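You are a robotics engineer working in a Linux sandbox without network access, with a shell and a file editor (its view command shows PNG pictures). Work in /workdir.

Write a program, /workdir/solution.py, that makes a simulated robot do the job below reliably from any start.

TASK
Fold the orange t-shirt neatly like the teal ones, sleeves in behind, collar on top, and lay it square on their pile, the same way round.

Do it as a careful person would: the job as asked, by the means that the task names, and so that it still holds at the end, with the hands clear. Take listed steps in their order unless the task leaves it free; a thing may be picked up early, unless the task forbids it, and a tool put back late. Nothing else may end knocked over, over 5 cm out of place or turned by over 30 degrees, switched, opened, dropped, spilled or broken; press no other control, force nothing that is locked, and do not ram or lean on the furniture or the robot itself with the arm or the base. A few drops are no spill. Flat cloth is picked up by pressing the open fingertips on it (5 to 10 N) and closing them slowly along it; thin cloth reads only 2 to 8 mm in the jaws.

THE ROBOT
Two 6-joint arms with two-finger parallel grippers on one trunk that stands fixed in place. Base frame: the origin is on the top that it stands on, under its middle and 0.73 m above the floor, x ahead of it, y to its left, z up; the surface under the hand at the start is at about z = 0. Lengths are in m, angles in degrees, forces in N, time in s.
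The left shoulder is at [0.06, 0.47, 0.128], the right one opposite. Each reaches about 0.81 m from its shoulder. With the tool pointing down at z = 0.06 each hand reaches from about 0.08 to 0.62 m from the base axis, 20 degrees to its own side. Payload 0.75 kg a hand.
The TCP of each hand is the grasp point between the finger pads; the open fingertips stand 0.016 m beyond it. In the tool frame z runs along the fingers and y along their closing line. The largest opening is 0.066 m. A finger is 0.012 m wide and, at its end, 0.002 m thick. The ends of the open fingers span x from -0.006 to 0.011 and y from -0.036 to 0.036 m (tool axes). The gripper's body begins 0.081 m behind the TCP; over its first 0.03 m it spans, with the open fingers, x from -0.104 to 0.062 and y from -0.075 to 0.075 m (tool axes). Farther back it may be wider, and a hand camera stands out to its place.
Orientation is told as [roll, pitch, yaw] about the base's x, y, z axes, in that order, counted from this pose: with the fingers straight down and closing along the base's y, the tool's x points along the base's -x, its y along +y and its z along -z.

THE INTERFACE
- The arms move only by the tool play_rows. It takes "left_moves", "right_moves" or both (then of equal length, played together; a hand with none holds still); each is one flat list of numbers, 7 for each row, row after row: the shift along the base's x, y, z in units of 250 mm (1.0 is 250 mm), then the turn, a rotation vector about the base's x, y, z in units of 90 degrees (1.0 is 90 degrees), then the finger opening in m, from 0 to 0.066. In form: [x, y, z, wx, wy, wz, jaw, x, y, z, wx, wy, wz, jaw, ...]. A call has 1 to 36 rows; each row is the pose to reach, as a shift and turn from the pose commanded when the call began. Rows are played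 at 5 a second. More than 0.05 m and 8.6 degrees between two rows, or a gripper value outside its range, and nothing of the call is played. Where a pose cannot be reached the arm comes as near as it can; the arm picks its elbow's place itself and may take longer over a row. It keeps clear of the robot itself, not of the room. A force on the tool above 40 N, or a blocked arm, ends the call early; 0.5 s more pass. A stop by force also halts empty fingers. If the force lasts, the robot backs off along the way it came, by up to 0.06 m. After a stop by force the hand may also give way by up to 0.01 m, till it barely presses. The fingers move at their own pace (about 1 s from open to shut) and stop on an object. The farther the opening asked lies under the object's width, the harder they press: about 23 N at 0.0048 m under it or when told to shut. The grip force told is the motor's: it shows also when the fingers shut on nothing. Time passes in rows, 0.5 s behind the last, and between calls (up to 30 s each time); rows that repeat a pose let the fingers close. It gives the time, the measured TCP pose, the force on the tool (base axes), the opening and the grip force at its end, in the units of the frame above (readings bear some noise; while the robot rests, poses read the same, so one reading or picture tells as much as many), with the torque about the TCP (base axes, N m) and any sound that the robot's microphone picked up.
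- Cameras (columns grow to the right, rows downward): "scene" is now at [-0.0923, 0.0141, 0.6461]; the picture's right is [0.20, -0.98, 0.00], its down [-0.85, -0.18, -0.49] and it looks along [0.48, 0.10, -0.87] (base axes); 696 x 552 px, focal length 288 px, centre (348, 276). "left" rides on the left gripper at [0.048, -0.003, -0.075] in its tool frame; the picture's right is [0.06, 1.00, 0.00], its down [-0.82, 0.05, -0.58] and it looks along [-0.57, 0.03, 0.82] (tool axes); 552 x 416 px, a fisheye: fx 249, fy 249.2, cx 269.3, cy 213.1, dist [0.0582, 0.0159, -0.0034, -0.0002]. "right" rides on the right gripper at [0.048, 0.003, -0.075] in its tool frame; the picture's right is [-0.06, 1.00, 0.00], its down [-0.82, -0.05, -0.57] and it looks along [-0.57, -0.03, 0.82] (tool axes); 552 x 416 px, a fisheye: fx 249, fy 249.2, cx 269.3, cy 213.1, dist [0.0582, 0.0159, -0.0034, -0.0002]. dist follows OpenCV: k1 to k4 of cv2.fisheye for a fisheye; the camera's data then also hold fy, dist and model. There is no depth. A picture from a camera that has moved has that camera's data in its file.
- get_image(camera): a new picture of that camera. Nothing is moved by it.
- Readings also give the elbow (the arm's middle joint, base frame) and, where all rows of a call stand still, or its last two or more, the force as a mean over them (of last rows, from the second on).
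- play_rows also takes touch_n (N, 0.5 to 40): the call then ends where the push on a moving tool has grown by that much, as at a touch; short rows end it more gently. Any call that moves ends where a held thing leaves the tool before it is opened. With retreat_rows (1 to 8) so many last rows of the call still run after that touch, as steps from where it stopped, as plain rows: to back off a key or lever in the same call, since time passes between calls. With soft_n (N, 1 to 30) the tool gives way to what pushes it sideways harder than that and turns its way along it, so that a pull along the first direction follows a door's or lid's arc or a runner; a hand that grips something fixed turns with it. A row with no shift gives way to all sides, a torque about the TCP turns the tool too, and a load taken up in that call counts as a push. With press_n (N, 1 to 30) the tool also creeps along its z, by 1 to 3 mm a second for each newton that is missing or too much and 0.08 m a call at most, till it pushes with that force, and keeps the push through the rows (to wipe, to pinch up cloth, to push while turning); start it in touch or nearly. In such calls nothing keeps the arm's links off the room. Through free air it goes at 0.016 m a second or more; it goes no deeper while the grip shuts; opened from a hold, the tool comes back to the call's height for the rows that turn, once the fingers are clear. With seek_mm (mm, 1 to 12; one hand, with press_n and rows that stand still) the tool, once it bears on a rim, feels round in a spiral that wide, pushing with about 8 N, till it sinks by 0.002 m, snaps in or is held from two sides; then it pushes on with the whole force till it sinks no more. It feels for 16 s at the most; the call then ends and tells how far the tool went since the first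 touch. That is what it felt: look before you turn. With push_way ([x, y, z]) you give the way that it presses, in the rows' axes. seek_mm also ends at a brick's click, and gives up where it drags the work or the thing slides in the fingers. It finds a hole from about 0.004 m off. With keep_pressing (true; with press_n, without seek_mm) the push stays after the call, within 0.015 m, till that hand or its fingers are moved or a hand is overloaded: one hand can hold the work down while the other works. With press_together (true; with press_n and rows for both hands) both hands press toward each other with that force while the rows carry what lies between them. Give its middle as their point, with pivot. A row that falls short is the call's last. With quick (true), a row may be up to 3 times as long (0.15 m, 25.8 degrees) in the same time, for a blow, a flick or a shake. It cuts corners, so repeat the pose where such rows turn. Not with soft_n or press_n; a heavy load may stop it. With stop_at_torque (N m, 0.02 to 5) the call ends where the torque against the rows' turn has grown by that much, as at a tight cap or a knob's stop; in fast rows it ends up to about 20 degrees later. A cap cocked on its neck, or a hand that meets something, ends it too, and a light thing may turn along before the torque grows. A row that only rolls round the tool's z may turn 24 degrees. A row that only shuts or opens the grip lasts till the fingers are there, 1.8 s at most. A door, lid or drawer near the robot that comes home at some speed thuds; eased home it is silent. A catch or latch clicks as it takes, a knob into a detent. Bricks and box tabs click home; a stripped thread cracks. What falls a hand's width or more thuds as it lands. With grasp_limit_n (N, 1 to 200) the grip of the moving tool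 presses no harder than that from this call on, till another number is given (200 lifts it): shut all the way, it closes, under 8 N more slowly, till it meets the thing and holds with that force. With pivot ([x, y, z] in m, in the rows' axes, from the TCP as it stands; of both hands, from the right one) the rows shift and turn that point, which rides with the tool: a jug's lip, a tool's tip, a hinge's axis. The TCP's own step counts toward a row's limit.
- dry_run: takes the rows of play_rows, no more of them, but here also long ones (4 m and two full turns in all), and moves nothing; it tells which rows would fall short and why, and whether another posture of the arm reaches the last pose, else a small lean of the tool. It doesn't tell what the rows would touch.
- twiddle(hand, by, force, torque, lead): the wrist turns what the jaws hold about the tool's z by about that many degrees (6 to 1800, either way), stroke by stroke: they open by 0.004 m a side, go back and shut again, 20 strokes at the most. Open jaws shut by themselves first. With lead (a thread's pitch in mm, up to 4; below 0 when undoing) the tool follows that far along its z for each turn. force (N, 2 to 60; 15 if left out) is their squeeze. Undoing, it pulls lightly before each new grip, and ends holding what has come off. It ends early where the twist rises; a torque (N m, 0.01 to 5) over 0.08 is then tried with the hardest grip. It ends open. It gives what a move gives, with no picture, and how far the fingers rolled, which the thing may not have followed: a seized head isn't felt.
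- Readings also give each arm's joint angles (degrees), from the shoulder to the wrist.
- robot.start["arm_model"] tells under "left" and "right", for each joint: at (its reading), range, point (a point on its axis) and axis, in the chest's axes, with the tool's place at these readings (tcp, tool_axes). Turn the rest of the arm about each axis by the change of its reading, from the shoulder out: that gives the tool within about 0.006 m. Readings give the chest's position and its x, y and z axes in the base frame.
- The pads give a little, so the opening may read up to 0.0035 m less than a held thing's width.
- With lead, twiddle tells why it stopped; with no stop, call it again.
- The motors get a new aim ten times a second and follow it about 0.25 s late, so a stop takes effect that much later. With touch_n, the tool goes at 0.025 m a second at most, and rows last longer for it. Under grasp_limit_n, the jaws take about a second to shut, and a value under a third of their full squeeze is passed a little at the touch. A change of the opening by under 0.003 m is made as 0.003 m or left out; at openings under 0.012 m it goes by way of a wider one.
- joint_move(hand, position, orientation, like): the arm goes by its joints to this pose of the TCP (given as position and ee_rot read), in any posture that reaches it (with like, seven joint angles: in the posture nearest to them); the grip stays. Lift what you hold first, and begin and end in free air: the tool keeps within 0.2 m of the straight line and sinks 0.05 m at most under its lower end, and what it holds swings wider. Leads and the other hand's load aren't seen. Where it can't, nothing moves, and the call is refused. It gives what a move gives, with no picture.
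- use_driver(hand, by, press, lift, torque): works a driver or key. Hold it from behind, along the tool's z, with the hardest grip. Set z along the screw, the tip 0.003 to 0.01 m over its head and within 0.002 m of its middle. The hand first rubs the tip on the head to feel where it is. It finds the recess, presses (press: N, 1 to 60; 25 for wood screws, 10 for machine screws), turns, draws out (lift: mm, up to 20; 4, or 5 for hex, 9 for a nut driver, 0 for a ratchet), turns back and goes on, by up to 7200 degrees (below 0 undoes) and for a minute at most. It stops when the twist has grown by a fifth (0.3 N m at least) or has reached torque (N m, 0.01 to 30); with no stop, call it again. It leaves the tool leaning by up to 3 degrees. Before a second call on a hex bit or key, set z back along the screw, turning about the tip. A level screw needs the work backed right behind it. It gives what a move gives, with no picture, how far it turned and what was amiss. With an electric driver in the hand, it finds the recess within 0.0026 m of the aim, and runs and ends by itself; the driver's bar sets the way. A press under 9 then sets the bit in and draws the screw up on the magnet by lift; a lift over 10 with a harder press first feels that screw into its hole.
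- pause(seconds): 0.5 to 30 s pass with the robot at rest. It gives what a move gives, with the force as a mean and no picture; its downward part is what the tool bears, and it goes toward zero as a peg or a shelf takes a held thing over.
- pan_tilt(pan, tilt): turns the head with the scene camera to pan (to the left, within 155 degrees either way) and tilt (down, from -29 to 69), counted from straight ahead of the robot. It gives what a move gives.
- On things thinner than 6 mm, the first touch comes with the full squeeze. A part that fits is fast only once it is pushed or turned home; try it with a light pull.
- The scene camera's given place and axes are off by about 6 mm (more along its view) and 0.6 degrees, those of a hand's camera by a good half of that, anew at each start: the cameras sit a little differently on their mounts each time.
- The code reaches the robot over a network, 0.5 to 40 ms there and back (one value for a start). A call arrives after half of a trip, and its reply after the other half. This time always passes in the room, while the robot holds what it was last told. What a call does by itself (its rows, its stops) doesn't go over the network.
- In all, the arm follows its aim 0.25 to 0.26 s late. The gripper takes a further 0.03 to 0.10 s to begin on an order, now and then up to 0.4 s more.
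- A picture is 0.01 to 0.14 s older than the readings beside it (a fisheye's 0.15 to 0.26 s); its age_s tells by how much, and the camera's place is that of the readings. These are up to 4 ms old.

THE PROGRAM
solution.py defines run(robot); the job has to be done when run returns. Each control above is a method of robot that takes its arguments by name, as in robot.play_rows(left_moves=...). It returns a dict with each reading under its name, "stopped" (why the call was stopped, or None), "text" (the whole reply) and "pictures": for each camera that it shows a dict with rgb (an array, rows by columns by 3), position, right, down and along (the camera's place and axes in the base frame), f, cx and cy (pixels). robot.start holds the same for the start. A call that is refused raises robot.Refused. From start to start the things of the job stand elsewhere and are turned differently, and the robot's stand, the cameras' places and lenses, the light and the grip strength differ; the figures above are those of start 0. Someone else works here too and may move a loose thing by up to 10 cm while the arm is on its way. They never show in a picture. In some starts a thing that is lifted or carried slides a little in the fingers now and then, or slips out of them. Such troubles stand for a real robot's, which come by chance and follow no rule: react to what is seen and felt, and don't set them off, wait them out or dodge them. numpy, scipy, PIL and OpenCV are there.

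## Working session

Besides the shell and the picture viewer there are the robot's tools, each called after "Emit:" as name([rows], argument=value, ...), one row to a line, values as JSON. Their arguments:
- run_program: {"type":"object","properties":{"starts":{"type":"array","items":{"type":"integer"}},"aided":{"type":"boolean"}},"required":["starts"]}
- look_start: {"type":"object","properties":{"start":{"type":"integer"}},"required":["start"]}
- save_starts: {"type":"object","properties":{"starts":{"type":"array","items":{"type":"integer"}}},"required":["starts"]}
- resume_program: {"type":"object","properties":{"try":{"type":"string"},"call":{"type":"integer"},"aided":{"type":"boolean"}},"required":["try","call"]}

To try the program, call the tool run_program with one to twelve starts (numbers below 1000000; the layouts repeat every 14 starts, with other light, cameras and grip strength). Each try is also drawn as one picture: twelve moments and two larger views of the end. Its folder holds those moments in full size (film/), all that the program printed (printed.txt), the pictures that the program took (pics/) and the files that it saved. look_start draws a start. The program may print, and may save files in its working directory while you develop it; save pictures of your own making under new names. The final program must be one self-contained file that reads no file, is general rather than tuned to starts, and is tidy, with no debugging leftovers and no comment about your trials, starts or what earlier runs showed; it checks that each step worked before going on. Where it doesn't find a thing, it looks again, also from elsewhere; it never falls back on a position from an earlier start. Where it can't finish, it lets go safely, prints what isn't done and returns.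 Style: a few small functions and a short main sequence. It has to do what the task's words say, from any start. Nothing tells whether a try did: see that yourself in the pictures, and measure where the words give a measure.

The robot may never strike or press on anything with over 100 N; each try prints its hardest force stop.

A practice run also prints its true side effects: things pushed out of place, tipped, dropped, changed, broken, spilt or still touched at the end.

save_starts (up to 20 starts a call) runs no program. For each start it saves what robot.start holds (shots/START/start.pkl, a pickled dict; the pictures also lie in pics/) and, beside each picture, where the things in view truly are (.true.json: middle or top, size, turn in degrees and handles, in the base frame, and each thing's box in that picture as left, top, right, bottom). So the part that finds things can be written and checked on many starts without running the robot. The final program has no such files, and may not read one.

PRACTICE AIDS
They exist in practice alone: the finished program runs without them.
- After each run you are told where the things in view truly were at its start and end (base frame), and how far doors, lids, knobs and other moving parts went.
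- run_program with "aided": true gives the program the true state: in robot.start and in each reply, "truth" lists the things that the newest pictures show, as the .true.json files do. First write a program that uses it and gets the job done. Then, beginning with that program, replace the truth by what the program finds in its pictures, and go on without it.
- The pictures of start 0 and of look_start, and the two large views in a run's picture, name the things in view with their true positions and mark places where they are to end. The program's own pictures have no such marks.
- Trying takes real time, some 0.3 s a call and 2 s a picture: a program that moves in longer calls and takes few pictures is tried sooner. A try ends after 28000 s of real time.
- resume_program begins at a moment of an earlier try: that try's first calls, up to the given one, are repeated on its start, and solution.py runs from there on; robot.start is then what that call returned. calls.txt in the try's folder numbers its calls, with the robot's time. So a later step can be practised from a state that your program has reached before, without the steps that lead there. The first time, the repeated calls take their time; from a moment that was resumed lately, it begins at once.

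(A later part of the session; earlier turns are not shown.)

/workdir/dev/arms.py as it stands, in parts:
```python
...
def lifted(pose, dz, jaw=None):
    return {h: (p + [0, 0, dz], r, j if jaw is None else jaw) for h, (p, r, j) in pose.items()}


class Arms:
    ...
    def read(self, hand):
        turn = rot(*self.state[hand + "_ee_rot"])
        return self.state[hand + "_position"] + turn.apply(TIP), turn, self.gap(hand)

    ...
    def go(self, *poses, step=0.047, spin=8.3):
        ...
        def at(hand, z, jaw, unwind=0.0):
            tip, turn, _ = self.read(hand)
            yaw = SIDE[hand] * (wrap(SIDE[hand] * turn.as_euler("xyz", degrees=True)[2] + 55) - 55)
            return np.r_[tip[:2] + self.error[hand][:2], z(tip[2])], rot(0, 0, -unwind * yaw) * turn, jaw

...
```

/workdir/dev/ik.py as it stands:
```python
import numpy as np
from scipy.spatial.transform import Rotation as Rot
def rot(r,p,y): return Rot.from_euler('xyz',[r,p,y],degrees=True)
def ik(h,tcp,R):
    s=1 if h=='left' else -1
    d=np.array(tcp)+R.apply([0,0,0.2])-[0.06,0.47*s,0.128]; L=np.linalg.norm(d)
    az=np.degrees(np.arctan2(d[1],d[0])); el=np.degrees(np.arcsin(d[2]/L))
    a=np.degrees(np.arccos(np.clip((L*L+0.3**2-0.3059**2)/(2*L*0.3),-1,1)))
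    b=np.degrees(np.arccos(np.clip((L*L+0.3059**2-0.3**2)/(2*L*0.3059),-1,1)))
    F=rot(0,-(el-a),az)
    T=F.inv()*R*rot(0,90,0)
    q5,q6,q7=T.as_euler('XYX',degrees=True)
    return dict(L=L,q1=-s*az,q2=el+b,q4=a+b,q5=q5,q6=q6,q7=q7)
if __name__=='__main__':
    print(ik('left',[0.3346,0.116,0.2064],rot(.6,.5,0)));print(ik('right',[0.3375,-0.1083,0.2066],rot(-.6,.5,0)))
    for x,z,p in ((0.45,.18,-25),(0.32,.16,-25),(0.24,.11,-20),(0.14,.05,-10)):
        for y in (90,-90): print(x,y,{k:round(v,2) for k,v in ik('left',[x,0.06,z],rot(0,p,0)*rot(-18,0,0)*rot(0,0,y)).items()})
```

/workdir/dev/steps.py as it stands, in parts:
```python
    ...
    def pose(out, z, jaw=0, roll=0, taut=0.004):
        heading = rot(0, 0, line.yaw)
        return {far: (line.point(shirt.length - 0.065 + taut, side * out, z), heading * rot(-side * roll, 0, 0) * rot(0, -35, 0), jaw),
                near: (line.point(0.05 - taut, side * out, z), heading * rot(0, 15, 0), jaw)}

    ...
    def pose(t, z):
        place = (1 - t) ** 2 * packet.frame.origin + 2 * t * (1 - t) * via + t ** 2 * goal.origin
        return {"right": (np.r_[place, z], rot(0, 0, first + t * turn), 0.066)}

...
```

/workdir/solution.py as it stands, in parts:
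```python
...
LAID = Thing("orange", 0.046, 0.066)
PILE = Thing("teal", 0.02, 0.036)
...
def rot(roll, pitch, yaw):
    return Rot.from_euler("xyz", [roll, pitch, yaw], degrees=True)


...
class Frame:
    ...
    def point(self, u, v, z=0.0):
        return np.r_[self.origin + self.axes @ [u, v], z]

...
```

```bash
cd /workdir && wc -l solution.py && cat solution.py
```

```text
642 solution.py
"""Folds the orange t-shirt and lays it on the teal pile.

Both sides and then the lower half are folded in behind, so the collar stays on top. Only one
arm reaches the pile, so the pile is slid in between the arms, loaded, and slid back to its place.
"""
import re
from collections import namedtuple
from types import SimpleNamespace

import cv2
import numpy as np
from scipy.interpolate import CubicHermiteSpline
from scipy.optimize import least_squares
from scipy.spatial import cKDTree
from scipy.spatial.transform import Rotation as Rot

Thing = namedtuple("Thing", "colour low high")
Sight = namedtuple("Sight", "thing picture points frame length width")

FLAT = Thing("orange", 0.002, 0.005)
STRIP = Thing("orange", 0.002, 0.01)
PACKET = Thing("orange", 0.004, 0.025)
LAID = Thing("orange", 0.046, 0.066)
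PILE = Thing("teal", 0.02, 0.036)
PILE_TOP = 0.042
HALF_NECK = 0.055
CELL = 0.002
FINGERTIP_ROW = 145
HANDS = ("left", "right")
SIDE = {"left": 1, "right": -1}
SHOULDER = {h: np.array([0.06, 0.47 * s, 0.128]) for h, s in SIDE.items()}
TIP = np.array([0, 0, -0.016])
VIEWS = ((14, 60), (35, 55), (-10, 55))


class Trouble(Exception):
    """A step of the job did not go as planned."""


# ---------------------------------------------------------------- geometry

def rot(roll, pitch, yaw):
    return Rot.from_euler("xyz", [roll, pitch, yaw], degrees=True)


def wrap(angle):
    return (angle + 180) % 360 - 180


class Frame:
    """A place and a heading on the table; u runs along the heading, v to its left."""

    def __init__(self, origin, yaw):
        self.origin, self.yaw = np.array(origin, float), yaw
        self.axes = rot(0, 0, yaw).as_matrix()[:2, :2]

    def point(self, u, v, z=0.0):
        return np.r_[self.origin + self.axes @ [u, v], z]

    def local(self, points):
        return (np.asarray(points)[..., :2] - self.origin) @ self.axes

    def moved(self, u, v, turn=0.0):
        return Frame(self.point(u, v)[:2], wrap(self.yaw + turn))

    def offset(self, other):
        """The u, v and turn that lead from this frame to the other."""
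        return np.r_[self.local(other.origin), wrap(other.yaw - self.yaw)]


def route(a, b, count):
    """Frames on a smooth curve from a to b that always runs along their v axis."""
    span = np.linalg.norm(b.origin - a.origin) * np.sign(a.offset(b)[1])
    if abs(span) < 0.08:
        b = a.moved(0, a.offset(b)[1])
    curve = CubicHermiteSpline([0, 1], [a.origin, b.origin], [span * a.axes[:, 1], span * b.axes[:, 1]])
    return [Frame(curve(t), np.degrees(np.arctan2(*(curve(t, 1) / span * [-1, 1]))))
            for t in np.linspace(0, 1, count)]


def area(points):
    return cv2.contourArea(points.astype("f4")) if len(points) > 2 else 0.0


def edge_heading(points, near):
    """Heading of the straight edges of an outline, the one of the four nearest to `near`."""
    d = np.roll(points, 12, 0) - np.roll(points, -12, 0)
    angle = np.degrees(np.arctan2(d[:, 1], d[:, 0]))
    best = np.degrees(np.angle(np.exp(4j * np.radians(angle)).sum())) / 4
    for width in (15, 8, 8, 5):
        off = (angle - best + 45) % 90 - 45
        best += np.average(off, weights=np.exp(-(off / width) ** 2))
    return wrap(near + (best - near + 45) % 90 - 45)


def sides(uv, u0, u1):
    """The right and the left edge of an outline between two stations along its length."""
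    rows = [uv[np.abs(uv[:, 0] - u) < 2 * CELL, 1] for u in np.linspace(u0, u1, 9)]
    return np.median([(r.min(), r.max()) for r in rows if len(r)], 0)


def box(points, near):
    """Frame, length and width of a roughly rectangular outline."""
    frame = Frame(points.mean(0), edge_heading(points, near))
    uv = frame.local(points)
    u0, u1 = np.percentile(uv[:, 0], [1, 99])
    v0, v1 = sides(uv, 0.8 * u0 + 0.2 * u1, 0.2 * u0 + 0.8 * u1)
    return frame.moved((u0 + u1) / 2, (v0 + v1) / 2), u1 - u0, v1 - v0


def midline(sight):
    """The frame midway between the sides of a folded shirt, however its ends lie."""
    uv = sight.frame.local(sight.points)
    rear, front = sides(uv, -0.075, -0.035).mean(), sides(uv, 0.025, 0.065).mean()
    return sight.frame.moved(0, (rear + front) / 2, np.degrees((front - rear) / 0.1))


def notch(points, frame):
    """Depth of the neck's hollow in the middle of the outline's front end."""
    uv = frame.local(points)
    tips = [uv[np.abs(uv[:, 1] - v) < 0.02, 0].max(initial=0) for v in (-HALF_NECK, HALF_NECK)]
    return min(np.mean(tips), min(tips) + 0.02) - uv[np.abs(uv[:, 1]) < 0.015, 0].max(initial=0)


def collar_ahead(sight):
    """Above zero where the collar is at the front end of what was seen, below where at the rear."""
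    return notch(sight.points, sight.frame) - notch(sight.points, sight.frame.moved(0, 0, 180))


# ---------------------------------------------------------------- pictures

def colour_mask(pic, colour):
    """Pixels that are clearly more orange, or more teal, than the grey surroundings."""
    rgb = cv2.GaussianBlur(pic["rgb"].astype("f4"), (0, 0), 0.8)
    r, g, b = np.moveaxis(rgb, -1, 0)
    score = (r - b) / (r + 25) if colour == "orange" else (g - r) / (g + 12)
    grey = (rgb.min(-1) > 0.65 * rgb.max(-1)) & (g > 70) & (g < 240)
    cast = max(0.0, np.median(score[grey])) if grey.any() else 0.0
    mask = score > 0.17 + cast
    return mask & (r > g - 5) if colour == "orange" else mask & (b > r) & (g > 0.75 * b)


def top_view(pic, image, corner, size, cell):
    """Resamples a camera's image onto a level grid that begins at the corner."""
    d = np.dstack([*np.indices(size) * cell, np.zeros(size)]) + corner - pic["position"]
    right, down, depth = d @ pic["right"], d @ pic["down"], np.maximum(d @ pic["along"], 0.01)
    if pic.get("model") == "fisheye":
        radius = np.hypot(right, down) + 1e-9
        angle = np.arctan2(radius, depth)
        depth = radius / (angle * np.polyval([*pic["dist"][::-1], 1], angle ** 2))
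    col, row = pic["cx"] + pic["f"] * right / depth, pic["cy"] + pic["f"] * down / depth
    return cv2.remap(image.astype("f4"), col.astype("f4"), row.astype("f4"), cv2.INTER_LINEAR)


def outline(pic, thing):
    """Outline of the thing on the table, as seen from above."""
    mask, corner = colour_mask(pic, thing.colour), [-0.12, -0.55]
    views = [top_view(pic, mask, [*corner, z], (370, 635), CELL) for z in (thing.low, thing.high)]
    solid = cv2.morphologyEx((np.minimum(*views) > 0.5).astype("u1"), cv2.MORPH_OPEN, np.ones((3, 3)))
    contours, _ = cv2.findContours(solid, cv2.RETR_EXTERNAL, cv2.CHAIN_APPROX_NONE)
    return max(contours, key=cv2.contourArea)[:, 0, ::-1] * CELL + corner if contours else np.zeros((0, 2))


def edge_rays(pic, colour):
    """Sight lines of a hand camera to the thing's edge, where no finger hides it."""
    mask = colour_mask(pic, colour)
    if not mask.any():
        return np.zeros((0, 3))
    light, (row, col) = cv2.GaussianBlur(pic["rgb"].max(-1), (0, 0), 1), np.indices(mask.shape)
    fingers = (light < 0.45 * np.percentile(light[mask], 70)) & (row > FINGERTIP_ROW)
    rim = np.hypot(col - pic["cx"], row - pic["cy"]) > 1.12 * pic["f"]
    hidden = np.pad((fingers | rim)[2:-2, 2:-2], 2, constant_values=True)
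    solid = cv2.morphologyEx((mask & ~hidden).astype("u1"), cv2.MORPH_OPEN, np.ones((5, 5)))
    contours, _ = cv2.findContours(solid, cv2.RETR_EXTERNAL, cv2.CHAIN_APPROX_NONE)
    col, row = np.vstack([np.zeros((0, 2), int)] + [c[::3, 0] for c in contours if cv2.contourArea(c) > 1500]).T
    free = cv2.dilate(hidden.astype("u1"), np.ones((13, 13)))[row, col] == 0
    x, y = (col[free] - pic["cx"]) / pic["f"], (row[free] - pic["cy"]) / pic["fy"]
    radius = angle = np.hypot(x, y) + 1e-9
    for _ in range(8):
        angle = radius / np.polyval([*pic["dist"][::-1], 1], angle ** 2)
    local = np.c_[x / radius * np.sin(angle), y / radius * np.sin(angle), np.cos(angle)]
    rays = local @ np.array([pic["right"], pic["down"], pic["along"]])
    return rays[rays[:, 2] < -0.25]


def landing(eye, rays, z):
    """Where the sight lines meet the height z."""
    return (eye + rays * (z - eye[2]) / np.minimum(rays[:, 2:], -0.01))[:, :2]


def match_view(pic, tip, sight):
    """Fits a hand's picture to the outline: the fingertips' offset from their reading, and the fitted picture."""
    rays, tree = edge_rays(pic, sight.thing.colour), cKDTree(sight.points)
    if len(rays) < 25:
        return None

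    def eye(q):
        return tip + q[:3] + Rot.from_rotvec(q[3:]).apply(pic["position"] - tip)

    def misses(q):
        edge = landing(eye(q), Rot.from_rotvec(q[3:]).apply(rays), (sight.thing.low + sight.thing.high) / 2)
        return tree.query(edge)[0] * -rays[:, 2]

    def cost(q, scale):
        fit = np.sqrt(np.log1p((misses(q) / scale) ** 2) * 40 / len(rays))
        return np.r_[fit, q[:2] / 0.012, q[2] / 0.005, q[3:] / 0.05]

    q = np.zeros(6)
    for scale in (0.02, 0.006, 0.002):
        q = least_squares(cost, q, x_scale=[0.01] * 3 + [0.05] * 3, args=(scale,), max_nfev=25).x
    if np.median(misses(q)) > 0.005 or np.hypot(*q[:2]) > 0.045:
        return None
    axes = {axis: Rot.from_rotvec(q[3:]).apply(pic[axis]) for axis in ("right", "down", "along")}
    return q[:2], {**pic, **axes, "position": eye(q)}


def collar_tip(pic, frame, v):
    """Where across the frame a hand's picture shows the collar's tip that is expected at v."""
    uv = frame.local(landing(pic["position"], edge_rays(pic, "orange"), 0.002))
    uv = uv[(np.abs(uv[:, 1] - v) < 0.035) & (uv[:, 0] > 0.3)]
    if len(uv) < 5:
        return v
    return np.average(uv[:, 1], weights=np.exp((uv[:, 0] - uv[:, 0].max()) / 0.002))


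def ink(pic, middle, reach):
    """Darkness of the print around a point of the cloth, in cells of 1 mm, and the cloth's brightness."""
    red = top_view(pic, pic["rgb"][..., 0], middle - np.r_[reach, 0] / 1000, np.multiply(reach, 2), 0.001)
    red = cv2.GaussianBlur(red, (0, 0), 1.2)
    cloth = cv2.morphologyEx(red, cv2.MORPH_CLOSE, np.ones((15, 15)))
    return 1 - red / (cloth + 1), cloth


def print_shift(scene, pic, middle):
    """How far the print lies in the scene picture from where a hand's picture places it."""
    patch, cloth = ink(pic, middle, (40, 35))
    free = cv2.erode((cloth > 0.6 * np.percentile(cloth, 80)).astype("u1"), np.ones((5, 5)))
    match = cv2.matchTemplate(ink(scene, middle, (60, 45))[0], patch, cv2.TM_CCOEFF_NORMED, mask=free)
    match = np.nan_to_num(match, posinf=0)
    shift = np.subtract(np.unravel_index(match.argmax(), match.shape), (20, 10)) / 1000
    return shift if match.max() > 0.35 else np.zeros(2)


# ---------------------------------------------------------------- arms

def reachable(hand, tip, turn):
    """The given turn of the hand, leaned outward as little as the arm's length needs."""
    axis = np.cross([0, 0, -1.0], tip - SHOULDER[hand])
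    for lean in np.radians(np.arange(0, 70, 0.5)):
        leaned = Rot.from_rotvec(axis / np.linalg.norm(axis) * lean) * turn
        wrist = tip + leaned.apply([0, 0, 0.216]) - SHOULDER[hand]
        span = np.linalg.norm(wrist)
        rise = np.arcsin(wrist[2] / span) - np.arccos(min(span / 0.606, 1))
        forearm = np.r_[wrist[:2] / np.hypot(*wrist[:2]) * np.cos(rise), np.sin(rise)]
        if span < 0.594 and forearm @ leaned.apply([0, 0, -1]) > np.cos(np.radians(120)):
            return leaned
    raise Trouble(f"the {hand} hand cannot reach {np.round(tip, 2)}")


def lifted(pose, dz, jaw=None):
    return {h: (p + [0, 0, dz], r, j if jaw is None else jaw) for h, (p, r, j) in pose.items()}


class Arms:
    """Moves the hands through poses: by hand, the fingertips' place in the scene camera's map, turn and opening."""

    def __init__(self, robot):
        self.robot, self.state, self.view = robot, robot.start, None
        self.error = {h: np.zeros(3) for h in HANDS}
        self.aim = {h: self.read(h) for h in HANDS}

    def read(self, hand):
        turn = rot(*self.state[hand + "_ee_rot"])
        return self.state[hand + "_position"] + turn.apply(TIP), turn, self.gap(hand)

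    def gap(self, hand):
        return self.state[hand + "_finger_gap"]

    def picture(self, camera):
        return self.robot.get_image(camera=camera)["pictures"][camera]

    def find(self, thing, near=0):
        """Looks for the thing, if need be with the head turned elsewhere; `near` is its expected heading."""
        for view in VIEWS:
            if view != self.view:
                self.robot.pan_tilt(pan=view[0], tilt=view[1])
                self.view = view
            pic = self.picture("scene")
            points = outline(pic, thing)
            if area(points) > 0.022:
                return Sight(thing, pic, points, *box(points, near))
        raise Trouble(f"no {thing.colour} shirt is to be seen")

    def align(self, sight, hands):
        """Checks that the thing still lies as seen, and measures the hovering hands' error against it."""
        now, contour = outline(self.picture("scene"), sight.thing), sight.points.astype("f4")
        astray = sum(cv2.pointPolygonTest(contour, tuple(p), True) < -0.012 for p in now.tolist())
        fits = {hand: match_view(self.picture(hand), self.read(hand)[0], sight) for hand in hands}
        if astray > (0.15 if all(fits.values()) else 0.05) * len(now):
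            raise Trouble("the shirt has been moved")
        views = {}
        for hand in filter(fits.get, hands):
            self.error[hand][:2], views[hand] = fits[hand]
        return views

    def rows(self, hand, path):
        tip, turn, _ = self.aim[hand]
        tcp = tip - turn.apply(TIP)
        return [float(x) for p, r, jaw in path for x in
                (*(p - r.apply(TIP) - tcp) / 0.25, *(r * turn.inv()).as_rotvec() / (np.pi / 2), np.clip(jaw, 0, 0.066))]

    def play(self, paths):
        """Plays the paths row by row. Where cloth leaves a hand it plays on; the next look judges the outcome."""
        for _ in range(12):
            part = {h: path[:36] for h, path in paths.items()}
            self.state = self.robot.play_rows(**{h + "_moves": self.rows(h, p) for h, p in part.items()})
            cut = self.state["stopped"] or ("out of reach" if "out of reach" in self.state["text"] else None)
            done = max(map(int, re.findall(r"row (\d+)", cut)[:1]), default=1) - 1 if cut else 36
            for h, p in part.items():
                self.aim[h] = (*self.read(h)[:2], p[-1][2]) if cut else p[-1]
            if cut and "left the tool" not in cut:
                raise Trouble(cut)
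            paths = {h: path[done:] for h, path in paths.items()}
            if not any(paths.values()):
                return
            if cut:
                lead = self.between({h: self.aim[h] for h in paths}, {h: p[0] for h, p in paths.items()}, 0.03, 7)
                paths = {h: lead[h] + path[1:] for h, path in paths.items()}
        raise Trouble("the move was stopped again and again")

    @staticmethod
    def between(first, last, step, spin):
< truncated lines 335-339 >
...ec(t * turns[h]) * first[h][1], (1 - t) * first[h][2] + t * jaw)
                    for t in np.linspace(0, 1, int(count) + 2)[1:]] for h, (p, _, jaw) in last.items()}

    def go(self, *poses, step=0.047, spin=8.3):
        paths, last = {h: [] for h in poses[0]}, self.aim
        for pose in poses:
            goal = {h: (p - self.error[h], reachable(h, p - self.error[h], r), jaw) for h, (p, r, jaw) in pose.items()}
            for h, path in self.between(last, goal, step, spin).items():
                paths[h] += path
            last = goal
        self.play(paths)

    def press(self, pose, force=12):
        """Sets the open fingertips down and corrects the depth till they bear with about that force."""
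        self.go(lifted(pose, 0.022), lifted(pose, 0.006), pose, step=0.017)
        for _ in range(4):
            excess = {h: self.state[h + "_ft_force"][2] - force for h in pose}
            if all(-3 < e < 6 for e in excess.values()):
                break
            pose = {h: (p + [0, 0, np.clip(excess[h] / 900, -0.008, 0.006)], r, j) for h, (p, r, j) in pose.items()}
            self.go(pose)
        return pose

    def shut(self, hands):
        """Closes the fingers slowly along the cloth and eases the pressure as they meet."""
        openings = np.arange(self.aim[hands[0]][2] - 0.007, 0.0135, -0.007)
        plan = [(-0.0012 * (1 - i % 2), jaw) for i, jaw in enumerate(openings)] + [(0.0015 * i, 0) for i in range(1, 6)]
        self.play({h: [(self.aim[h][0] + [0, 0, dz], self.aim[h][1], jaw) for dz, jaw in plan] for h in hands})

    def pinch(self, pose, thickness):
        """Pinches the cloth with each hand; where the jaws hold less than that thickness, again a bit farther in."""
        for attempt in range(3):
            if attempt:
                for hand, (_, turn, _) in pose.items():
                    self.error[hand][:2] -= turn.apply([0, 0, -0.012])[:2]
                self.go(*[lifted(pose, 0.03)] * 3, step=0.02)
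            self.press(pose, 12 + 2 * attempt)
            self.shut(list(pose))
            pose = {h: pose[h] for h in pose if not thickness <= self.gap(h) < 0.02}
            if not pose:
                return
        if min(map(self.gap, pose)) < thickness / 2:
            raise Trouble("the fingers did not get hold of the cloth")

    def park(self, *via):
        """Takes the hands up and aside, out of the scene camera's view of the table."""
        hands = via[0] if via else HANDS
        self.go(*via, {h: (np.array([0.38, 0.25 * SIDE[h], 0.21]), rot(0, 0, 0), 0.05) for h in hands})

    def let_go(self):
        """Lowers what the hands hold, opens them and withdraws them upward."""
        def at(hand, z, jaw, unwind=0.0):
            tip, turn, _ = self.read(hand)
            yaw = SIDE[hand] * (wrap(SIDE[hand] * turn.as_euler("xyz", degrees=True)[2] + 55) - 55)
            return np.r_[tip[:2] + self.error[hand][:2], z(tip[2])], rot(0, 0, -unwind * yaw) * turn, jaw

        holding = [h for h in HANDS if self.gap(h) < 0.02]
        try:
            if holding:
                self.go(*[{h: at(h, lambda z: min(z, 0.07), jaw) for h in holding} for jaw in (0, 0.035, 0.035)], step=0.03)
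            self.park(*[{h: at(h, lambda z: max(z, 0.15), 0.04, unwind) for h in HANDS} for unwind in (0, 0.4)])
        except (Trouble, self.robot.Refused) as trouble:
            print("The hands could not withdraw:", trouble)


# ---------------------------------------------------------------- steps
# Each step looks first and returns True if its work is done; otherwise it works on it.

WORK = Frame([0.38, 0.0], 30)
WAITING = (-0.3, 0, 0)
GRIP = 0.058


def survey(arms, job):
    """Measure the pile and the shirt"""
    arms.park()
    pile, shirt = arms.find(PILE), arms.find(FLAT)
    if collar_ahead(pile) > 0.006 or collar_ahead(shirt) < -0.006:
        raise Trouble("the collars do not point the way that this method needs")
    right, left = sides(shirt.frame.local(shirt.points), 0.03 - shirt.length / 2, 0.2 - shirt.length / 2)
    job.length, job.width, job.body = pile.length, pile.width - 0.009, left - right
    return True


def fold_line(shirt, job, side):
    """The frame along one side's fold from the hem on; it tapers so that the lower half stays hidden."""
    top = 0.2 - shirt.length / 2 if side > 0 else shirt.length / 2 - 0.08
    other, own = sides(shirt.frame.local(shirt.points), 0.03 - shirt.length / 2, top)[::side]
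    flap = (job.body - job.width) / 2
    by_other, by_own = other + side * (job.width + (flap if side > 0 else 0)), own - side * flap
    v = (by_other + by_own) / 2 if abs(by_other - by_own) < 0.025 else by_other
    taper = 0.009
    return shirt.frame.moved(-shirt.length / 2, v - side * taper, side * np.degrees(taper / (shirt.length - 0.065)))


def fold_side(arms, job, side):
    """Fold a side and its sleeve in behind"""
    shirt = arms.find(FLAT)
    line = fold_line(shirt, job, side)
    if (side * line.local(shirt.points)[:, 1]).max() < 0.035:
        return True
    far, near = HANDS[::side]

    def pose(out, z, jaw=0, roll=0, taut=0.004):
        heading = rot(0, 0, line.yaw)
        return {far: (line.point(shirt.length - 0.065 + taut, side * out, z), heading * rot(-side * roll, 0, 0) * rot(0, -35, 0), jaw),
                near: (line.point(0.05 - taut, side * out, z), heading * rot(0, 15, 0), jaw)}

    hover = pose(0, 0.062, 0.048, taut=0)
    aside = {far: lifted(hover, 0.048)[far], near: (line.point(0.07, -side * 0.21, 0.11), *hover[near][1:])}
    arms.go(aside, hover)
    views = arms.align(shirt, HANDS)
    if far in views:
        wanted = side * (HALF_NECK - job.width / 2)
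        arms.error[far][:2] += line.axes[:, 1] * np.clip(wanted - collar_tip(views[far], line, wanted), -0.022, 0.022)
    arms.pinch(pose(0, -0.007, 0.048, taut=0), 0.0026)
    drag = max(0.025, 0.11 - line.point(shirt.length / 2, 0)[1]) if side > 0 else 0.025
    arms.go(pose(-0.02, 0.035), pose(-0.085, 0.135, roll=7), pose(-0.135, 0.178, roll=10), pose(-0.09, 0.125, roll=10),
            pose(-0.045, 0.06, roll=7), pose(-0.005, 0.025), pose(drag, 0.015), step=0.028)
    arms.go(pose(drag, 0.015, 0.03))
    arms.park(pose(drag - 0.015, 0.08, 0.03), lifted(aside, 0.03))


def abreast(frame, u, z, jaw=0, pitch=0, half=0.065):
    """Both hands side by side across the frame, leaning apart and closing along its length."""
    return {h: (frame.point(u, s * half, z), rot(0, pitch, frame.yaw) * rot(-s * 27, 0, 0) * rot(0, 0, -s * 90), jaw)
            for h, s in SIDE.items()}


def fold_half(arms, job):
    """Fold the lower half in behind"""
    strip = arms.find(STRIP)
    if strip.length < job.length + 0.08:
        return True
    ridge = strip.frame.moved(strip.length / 2 - job.length - 0.004, 0)
    arms.go(abreast(ridge, 0, 0.13, 0.05, half=0.11), abreast(ridge, 0, 0.055, 0.05, half=0.064))
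    for hand, view in arms.align(strip, HANDS).items():
        shift = print_shift(strip.picture, view, ridge.point(0.03, SIDE[hand] * 0.03, 0.008))
        arms.error[hand][:2] += ridge.axes[:, 0] * (shift @ ridge.axes[:, 0])
    arms.pinch(abreast(ridge, 0, -0.003, 0.05, half=0.064), 0.0045)
    end, high = 0.14 - ridge.origin[0], 0.137
    swing = [(0.03, 0.06, 0), (0.16, high - 0.02, -5), (0.2, high, -10), (end + 0.13, high, -10),
             (end + 0.06, 0.085, -5), (end + 0.015, 0.04, 0), (end, 0.022, 0)]
    arms.go(*[abreast(ridge, u, z, pitch=pitch) for u, z, pitch in swing], step=0.03)
    arms.go(abreast(ridge, end, 0.022, 0.03))
    arms.park(abreast(ridge, end + 0.02, 0.1, 0.03), abreast(ridge, end + 0.13, 0.17, 0.04, half=0.12))


def find_packet(arms, job):
    """The folded shirt on the table, heading from its collar to its fold."""
    packet = arms.find(PACKET, job.heading)
    frame, length, width = packet[3:]
    if width > length + 0.01:
        frame, length, width = box(packet.points, frame.yaw + 90)
    packet = packet._replace(frame=frame, length=length, width=width)
    if collar_ahead(packet) > 0.004 * np.cos(np.radians(frame.yaw - job.heading)):
        packet = packet._replace(frame=frame.moved(0, 0, 180))
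    job.heading = packet.frame.yaw
    return packet


def turn_packet(arms, job):
    """Turn the folded shirt the way round that the pile lies"""
    packet, goal = find_packet(arms, job), job.pile.moved(*WAITING)
    u, v, _ = goal.offset(packet.frame)
    turn = wrap(goal.yaw - packet.frame.yaw)
    if abs(turn) < 10 and -0.05 < u < 0.015 and abs(v) < 0.03:
        return True
    about = abs(turn) > 110
    turn = 1.03 * (turn % 360 if about else turn)
    first = -45 if about else np.clip(packet.frame.yaw, -45, 45)
    via = np.array([0.26, -0.17]) if about else (packet.frame.origin + goal.origin) / 2

    def pose(t, z):
        place = (1 - t) ** 2 * packet.frame.origin + 2 * t * (1 - t) * via + t ** 2 * goal.origin
        return {"right": (np.r_[place, z], rot(0, 0, first + t * turn), 0.066)}

    arms.go(pose(0, 0.14), pose(0, 0.07))
    arms.align(packet, ["right"])
    z = arms.press(pose(0, 0.0))["right"][0][2]
    arms.go(*[pose(t, z) for t in np.linspace(0, 1, 9 if about else 4)[1:]], step=0.02, spin=7.6)
    job.heading = goal.yaw
    arms.park(pose(1, 0.08), pose(0.75, 0.15))


def push_pile(arms, job, hand, sight, frames):
    """Pushes the pile sideways through the frames with both fingertips against its side."""
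    _, span, bend = frames[0].offset(frames[-1])
    way, steer = np.sign(span), np.clip(0.006 * np.radians(bend) / span, -0.02, 0.02)
    lean, heights = (8, (0.005, 0.005)) if sight.thing == PILE else (20, (0.012, 0.012)) if hand == "right" else (16, (0.016, 0.008))

    def pose(i, back, z):
        frame, v = frames[i], -way * (0.09 + back)
        u = next((u for u in np.arange(steer, 0.1, 0.002)
                  if np.hypot(*(frame.point(u, v) - SHOULDER[hand])[:2]) > 0.198), 0.1)
        turn = reachable(hand, frame.point(u, v), rot(way * lean, 0, frame.yaw) * rot(0, 0, way * 90))
        return {hand: (frame.point(u, v, z + 0.033 * abs(turn.apply([0, 1, 0])[2])), turn, 0.066)}

    arms.go(pose(0, 0.04, 0.16), pose(0, 0.04, 0.09))
    arms.align(sight, [hand])
    job.home = job.home or frames[0]
    arms.go(pose(0, 0.04, 0.02), pose(0, 0.04, 0.0), step=0.024)
    arms.go(pose(0, 0.03, heights[0]), *[pose(i, 0, z) for i, z in enumerate(np.linspace(*heights, len(frames)))], step=0.021)
    arms.park(pose(-1, 0.025, 0.02), pose(-1, 0.04, 0.14))


def fetch_pile(arms, job):
    """Slide the pile to where both hands reach it"""
    pile = arms.find(PILE, 15)
    if abs(pile.frame.offset(WORK)[1]) < 0.04:
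        job.pile = pile.frame
        return True
    push_pile(arms, job, "left", pile, route(pile.frame, WORK, 13))


def pinch_fold(arms, packet, floor):
    """Takes the folded shirt by its fold with both hands; gives the frame of that grip."""
    uv = packet.frame.local(packet.points)
    edge = np.mean([uv[np.abs(uv[:, 1] - v) < 0.008, 0].max(initial=0.08) for v in (GRIP, -GRIP)]) - 0.002
    fold = packet.frame.moved(edge, sides(uv, edge - 0.055, edge - 0.02).mean())
    arms.go(abreast(fold, 0, 0.15, 0.066, half=0.11), abreast(fold, 0, floor + 0.075, 0.066))
    arms.align(packet, HANDS)
    arms.pinch(abreast(fold, 0, floor + 0.002, 0.066, half=GRIP), 0.0045)
    return fold


def lay_on_pile(arms, job):
    """Draw the folded shirt onto the pile"""
    pile = job.pile
    laid = arms.find(LAID, pile.yaw)
    if pile.offset(laid.frame)[0] > -0.045:
        job.laid = laid
        return True
    packet = arms.find(PACKET, pile.yaw)
    floor = PILE_TOP if pile.local(packet.points)[:, 0].max() > -0.08 else 0.0
    fold = pinch_fold(arms, laid if floor else packet, floor)

    def pose(frame, u, z, jaw=0):
        return abreast(frame, u, z, jaw, pitch=0 if frame is fold else 5, half=GRIP)

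    high, low, grip = 0.115, PILE_TOP + 0.025, pile.moved(job.length / 2 - 0.035, -0.005)
    ahead = [pose(grip, u, z) for u, z in ((-0.2, high), (-0.1, high), (-0.055, high), (-0.025, (high + low) / 2))
             if u > grip.local(fold.origin)[0] + 0.02]
    arms.go(pose(fold, -0.004, floor + 0.05), pose(fold, 0.01, floor + 0.08), *ahead, pose(grip, 0, low), step=0.025)
    for goal in (-0.009, 0.003):
        seen = np.clip(pile.offset(midline(arms.find(LAID, pile.yaw))), [goal - 0.045, -0.025, -10], [goal, 0.015, 10])
        grip = pile.moved(goal, -0.003).moved(*pile.moved(*seen).offset(grip))
        arms.go(pose(grip, 0, low), step=0.012)
    arms.go(pose(grip, 0, low - 0.005), pose(grip, 0, low - 0.005, 0.035))
    arms.park(pose(grip, 0.01, low + 0.055, 0.035), abreast(pile, 0, 0.19, 0.04, half=0.12))


def return_pile(arms, job):
    """Slide the pile back to its place"""
    sight = arms.find(LAID if job.laid else PILE, 15)
    pile = sight.frame
    if job.laid:
        pile = pile.moved(*np.clip(job.laid.frame.offset(job.pile), [-0.02, -0.02, -8], [0.02, 0.02, 8]))
    collar_to_base = np.linalg.norm((job.home.point(-0.125, HALF_NECK) - SHOULDER["left"])[:2])
    home = job.home.moved(np.clip(0.125 - collar_to_base, 0, 0.016), 0)
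    if abs(pile.offset(home)[1]) < 0.02 or np.hypot(*pile.offset(job.home)[:2]) < 0.033:
        if (np.abs(pile.offset(job.home)) > [0.045, 0.045, 25]).any():
            print("Not done: the pile is not quite back in its place")
        return True
    if pile.origin[1] < 0.09:
        frames = route(pile, home, 17)
        push_pile(arms, job, "right", sight, frames[:1 + int(np.argmin([abs(f.origin[1] - 0.17) for f in frames]))])
    else:
        push_pile(arms, job, "left", sight, route(pile, home, 9))


def achieve(arms, job, step, *args):
    """Repeats a step till it finds its work done; says so where it gives up."""
    why = "it did not come out right"
    for _ in range(5):
        try:
            if step(arms, job, *args):
                return True
        except (Trouble, arms.robot.Refused) as trouble:
            why = trouble
            arms.let_go()
    print(f"Not done: {step.__doc__} ({why})")
    return False


def report(job):
    """Says whether the shirt was seen to lie neat and square on the pile."""
    if not job.laid:
        print("Not done: the shirt is not on the pile")
        return
    misses = [*job.pile.offset(job.laid.frame), job.laid.length - job.length - 0.02, job.laid.width - job.width - 0.015]
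    neat = (np.abs(misses) < [0.025, 0.025, 10, 0.025, 0.025]).all()
    print("The shirt lies folded on the pile" if neat else "Not done: the shirt is on the pile, but not neat and square")


def run(robot):
    arms = Arms(robot)
    job = SimpleNamespace(pile=WORK, heading=180, home=None, laid=None)
    steps = [(survey,), (fold_side, 1), (fold_side, -1), (fold_half,), (turn_packet,),
             (fetch_pile,), (turn_packet,), (lay_on_pile,)]
    for step in steps:
        if not achieve(arms, job, *step):
            break
    if job.home:
        achieve(arms, job, return_pile)
    report(job)
```

```bash
cd /workdir && awk 'length > 120 {print FILENAME": "FNR": "length": "$0}' solution.py; echo; grep -n "lean, heights" -B4 -A22 dev/steps.py; sed -n 330,345p solution.py; cat dev/build.py
```

```text
solution.py: 337: 129:         return {h: [((1 - t) * first[h][0] + t * p, Rot.from_rotvec(t * turns[h]) * first[h][1], (1 - t) * first[h][2] + t * jaw)
solution.py: 396: 124:                 self.go(*[{h: at(h, lambda z: min(z, 0.07), jaw) for h in holding} for jaw in (0, 0.035, 0.035)], step=0.03)
solution.py: 442: 135:         return {far: (line.point(shirt.length - 0.065 + taut, side * out, z), heading * rot(-side * roll, 0, 0) * rot(0, -35, 0), jaw),
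solution.py: 526: 133:     lean, heights = (8, (0.005, 0.005)) if sight.thing == PILE else (20, (0.012, 0.012)) if hand == "right" else (16, (0.016, 0.008))
solution.py: 539: 126:     arms.go(pose(0, 0.03, heights[0]), *[pose(i, 0, z) for i, z in enumerate(np.linspace(*heights, len(frames)))], step=0.021)
solution.py: 629: 121:     print("The shirt lies folded on the pile" if neat else "Not done: the shirt is on the pile, but not neat and square")

131-def push_pile(arms, job, hand, sight, frames):
132-    """Pushes the pile sideways through the frames with both fingertips against its side."""
133-    _, span, bend = frames[0].offset(frames[-1])
134-    way, steer = np.sign(span), np.clip(0.006 * np.radians(bend) / span, -0.02, 0.02)
135:    lean, heights = (8, (0.005, 0.005)) if sight.thing == PILE else (20, (0.012, 0.012)) if hand == "right" else (16, (0.016, 0.008))
136-    log('  push', hand, 'u', mm([steer, steer]), 'yaws', [round(f.yaw) for f in frames], 'from', mm(frames[0].origin), 'goal', mm(frames[-1].origin))  # dev
137-
138-    def pose(i, back, z):
139-        frame, v = frames[i], -way * (0.09 + back)
140-        u = next((u for u in np.arange(steer, 0.1, 0.002)
141-                  if np.hypot(*(frame.point(u, v) - SHOULDER[hand])[:2]) > 0.198), 0.1)
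142-        turn = reachable(hand, frame.point(u, v), rot(way * lean, 0, frame.yaw) * rot(0, 0, way * 90))
143-        return {hand: (frame.point(u, v, z + 0.033 * abs(turn.apply([0, 1, 0])[2])), turn, 0.066)}
144-
145-    arms.go(pose(0, 0.04, 0.16), pose(0, 0.04, 0.09))
146-    arms.align(sight, [hand])
147-    job.home = job.home or frames[0]
148-    arms.go(pose(0, 0.04, 0.02), pose(0, 0.04, 0.0), step=0.024)
149-    arms.show('low', [hand])  # dev
150-    arms.go(pose(0, 0.03, heights[0]), *[pose(i, 0, z) for i, z in enumerate(np.linspace(*heights, len(frames)))], step=0.021)
151-    arms.show('pushed', [hand])  # dev
152-    arms.park(pose(-1, 0.025, 0.02), pose(-1, 0.04, 0.14))
153-
154-
155-def fetch_pile(arms, job):
156-    """Slide the pile to where both hands reach it"""
157-    pile = arms.find(PILE, 15)

    @staticmethod
    def between(first, last, step, spin):
        """Paths from one pose to another in even rows."""
        turns = {h: (last[h][1] * first[h][1].inv()).as_rotvec() for h in last}
        count = max(max(np.linalg.norm(last[h][0] - first[h][0]) / step,
                        np.degrees(np.linalg.norm(turns[h])) / spin) for h in last)
        return {h: [((1 - t) * first[h][0] + t * p, Rot.from_rotvec(t * turns[h]) * first[h][1], (1 - t) * first[h][2] + t * jaw)
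                    for t in np.linspace(0, 1, int(count) + 2)[1:]] for h, (p, _, jaw) in last.items()}

    def go(self, *poses, step=0.047, spin=8.3):
        paths, last = {h: [] for h in poses[0]}, self.aim
        for pose in poses:
            goal = {h: (p - self.error[h], reachable(h, p - self.error[h], r), jaw) for h, (p, r, jaw) in pose.items()}
            for h, path in self.between(last, goal, step, spin).items():
                paths[h] += path
import sys,re
s=''.join(open(f'/workdir/dev/{n}.py').read() for n in ('see','arms','steps'))
if 'final' in sys.argv:
    s=''.join(l for l in s.splitlines(True) if not l.rstrip().endswith('# dev'))
    assert not re.search(r'\blog\(|\.show\(|\.note\(|\bmm\(|truth',s)
open('/workdir/solution.py','w').write(s)
```

```bash
cd /workdir && for n in see arms steps; do cp dev/$n.py dev/${n}_023.py; done && python3 - <<'E'
import re
def sub(path, old, new):
    s=open(path).read()
    assert s.count(old)==1,(path,old,s.count(old))
    open(path,'w').write(s.replace(old,new))
sub('dev/arms.py','''        return {h: [((1 - t) * first[h][0] + t * p, Rot.from_rotvec(t * turns[h]) * first[h][1], (1 - t) * first[h][2] + t * jaw)
                    for t in np.linspace(0, 1, int(count) + 2)[1:]] for h, (p, _, jaw) in last.items()}
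''','''
        def blend(hand, t):
            (p0, turn, jaw0), (p1, _, jaw1) = first[hand], last[hand]
            return (1 - t) * p0 + t * p1, Rot.from_rotvec(t * turns[hand]) * turn, (1 - t) * jaw0 + t * jaw1

        return {h: [blend(h, t) for t in np.linspace(0, 1, int(count) + 2)[1:]] for h in last}
''')
sub('dev/arms.py','''                self.go(*[{h: at(h, lambda z: min(z, 0.07), jaw) for h in holding} for jaw in (0, 0.035, 0.035)], step=0.03)
''','''                down = {h: at(h, lambda z: min(z, 0.07), 0) for h in holding}
                self.go(down, *[lifted(down, 0, 0.035)] * 2, step=0.03)
''')
sub('dev/steps.py','''        return {far: (line.point(shirt.length - 0.065 + taut, side * out, z), heading * rot(-side * roll, 0, 0) * rot(0, -35, 0), jaw),
''','''        leaning = heading * rot(-side * roll, 0, 0) * rot(0, -35, 0)
        return {far: (line.point(shirt.length - 0.065 + taut, side * out, z), leaning, jaw),
''')
sub('dev/steps.py','''    lean, heights = (8, (0.005, 0.005)) if sight.thing == PILE else (20, (0.012, 0.012)) if hand == "right" else (16, (0.016, 0.008))
''','''    lean, *heights = PUSH_LOADED[hand] if sight.thing == LAID else PUSH_BARE
    heights = np.linspace(*heights, len(frames))
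''')
sub('dev/steps.py','''    arms.go(pose(0, 0.03, heights[0]), *[pose(i, 0, z) for i, z in enumerate(np.linspace(*heights, len(frames)))], step=0.021)
''','''    arms.go(pose(0, 0.03, heights[0]), *[pose(i, 0, z) for i, z in enumerate(heights)], step=0.021)
''')
sub('dev/steps.py','''GRIP = 0.058
''','''GRIP = 0.058
Push = namedtuple("Push", "lean first_height last_height")
PUSH_BARE = Push(8, 0.005, 0.005)
PUSH_LOADED = {"left": Push(16, 0.016, 0.008), "right": Push(20, 0.012, 0.012)}
''')
sub('dev/steps.py','''    neat = (np.abs(misses) < [0.025, 0.025, 10, 0.025, 0.025]).all()
    print("The shirt lies folded on the pile" if neat else "Not done: the shirt is on the pile, but not neat and square")
''','''    if (np.abs(misses) < [0.025, 0.025, 10, 0.025, 0.025]).all():
        print("The shirt lies folded on the pile")
    else:
        print("Not done: the shirt is on the pile, but not neat and square")
''')
E
python3 dev/build.py && timeout 500 python3 dev/fake.py 0 1 2>&1 | tail -15; python3 dev/build.py final; awk 'length > 120 {print FNR": "length}' solution.py; python3 -m pyflakes solution.py 2>&1 | head; wc -l solution.py
```

```text
  home [-1, 0, 0] clearance 0
  home [-1, 0, 0] clearance 0
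  t 82.4 ['achieve', 'lay_on_pile', 'pinch_fold', 'pinch', 'press'] {'hands': (5, np.float64(0.019))}
  t 84.1 ['achieve', 'lay_on_pile', 'pinch_fold', 'pinch'] {'hands': (11, np.float64(0.019))}
  t 87.0 ['achieve', 'lay_on_pile'] {'hands': (13, np.float64(0.019))}
The shirt lies folded on the pile
0 129
  t 81.2 ['achieve', 'lay_on_pile', 'pinch_fold', 'pinch', 'press'] {'hands': (5, np.float64(0.019))}
  t 82.9 ['achieve', 'lay_on_pile', 'pinch_fold', 'pinch'] {'hands': (11, np.float64(0.019))}
  t 85.8 ['achieve', 'lay_on_pile'] {'hands': (13, np.float64(0.019))}
The shirt lies folded on the pile
1 128
python3.13: No module named pyflakes
654 solution.py
```

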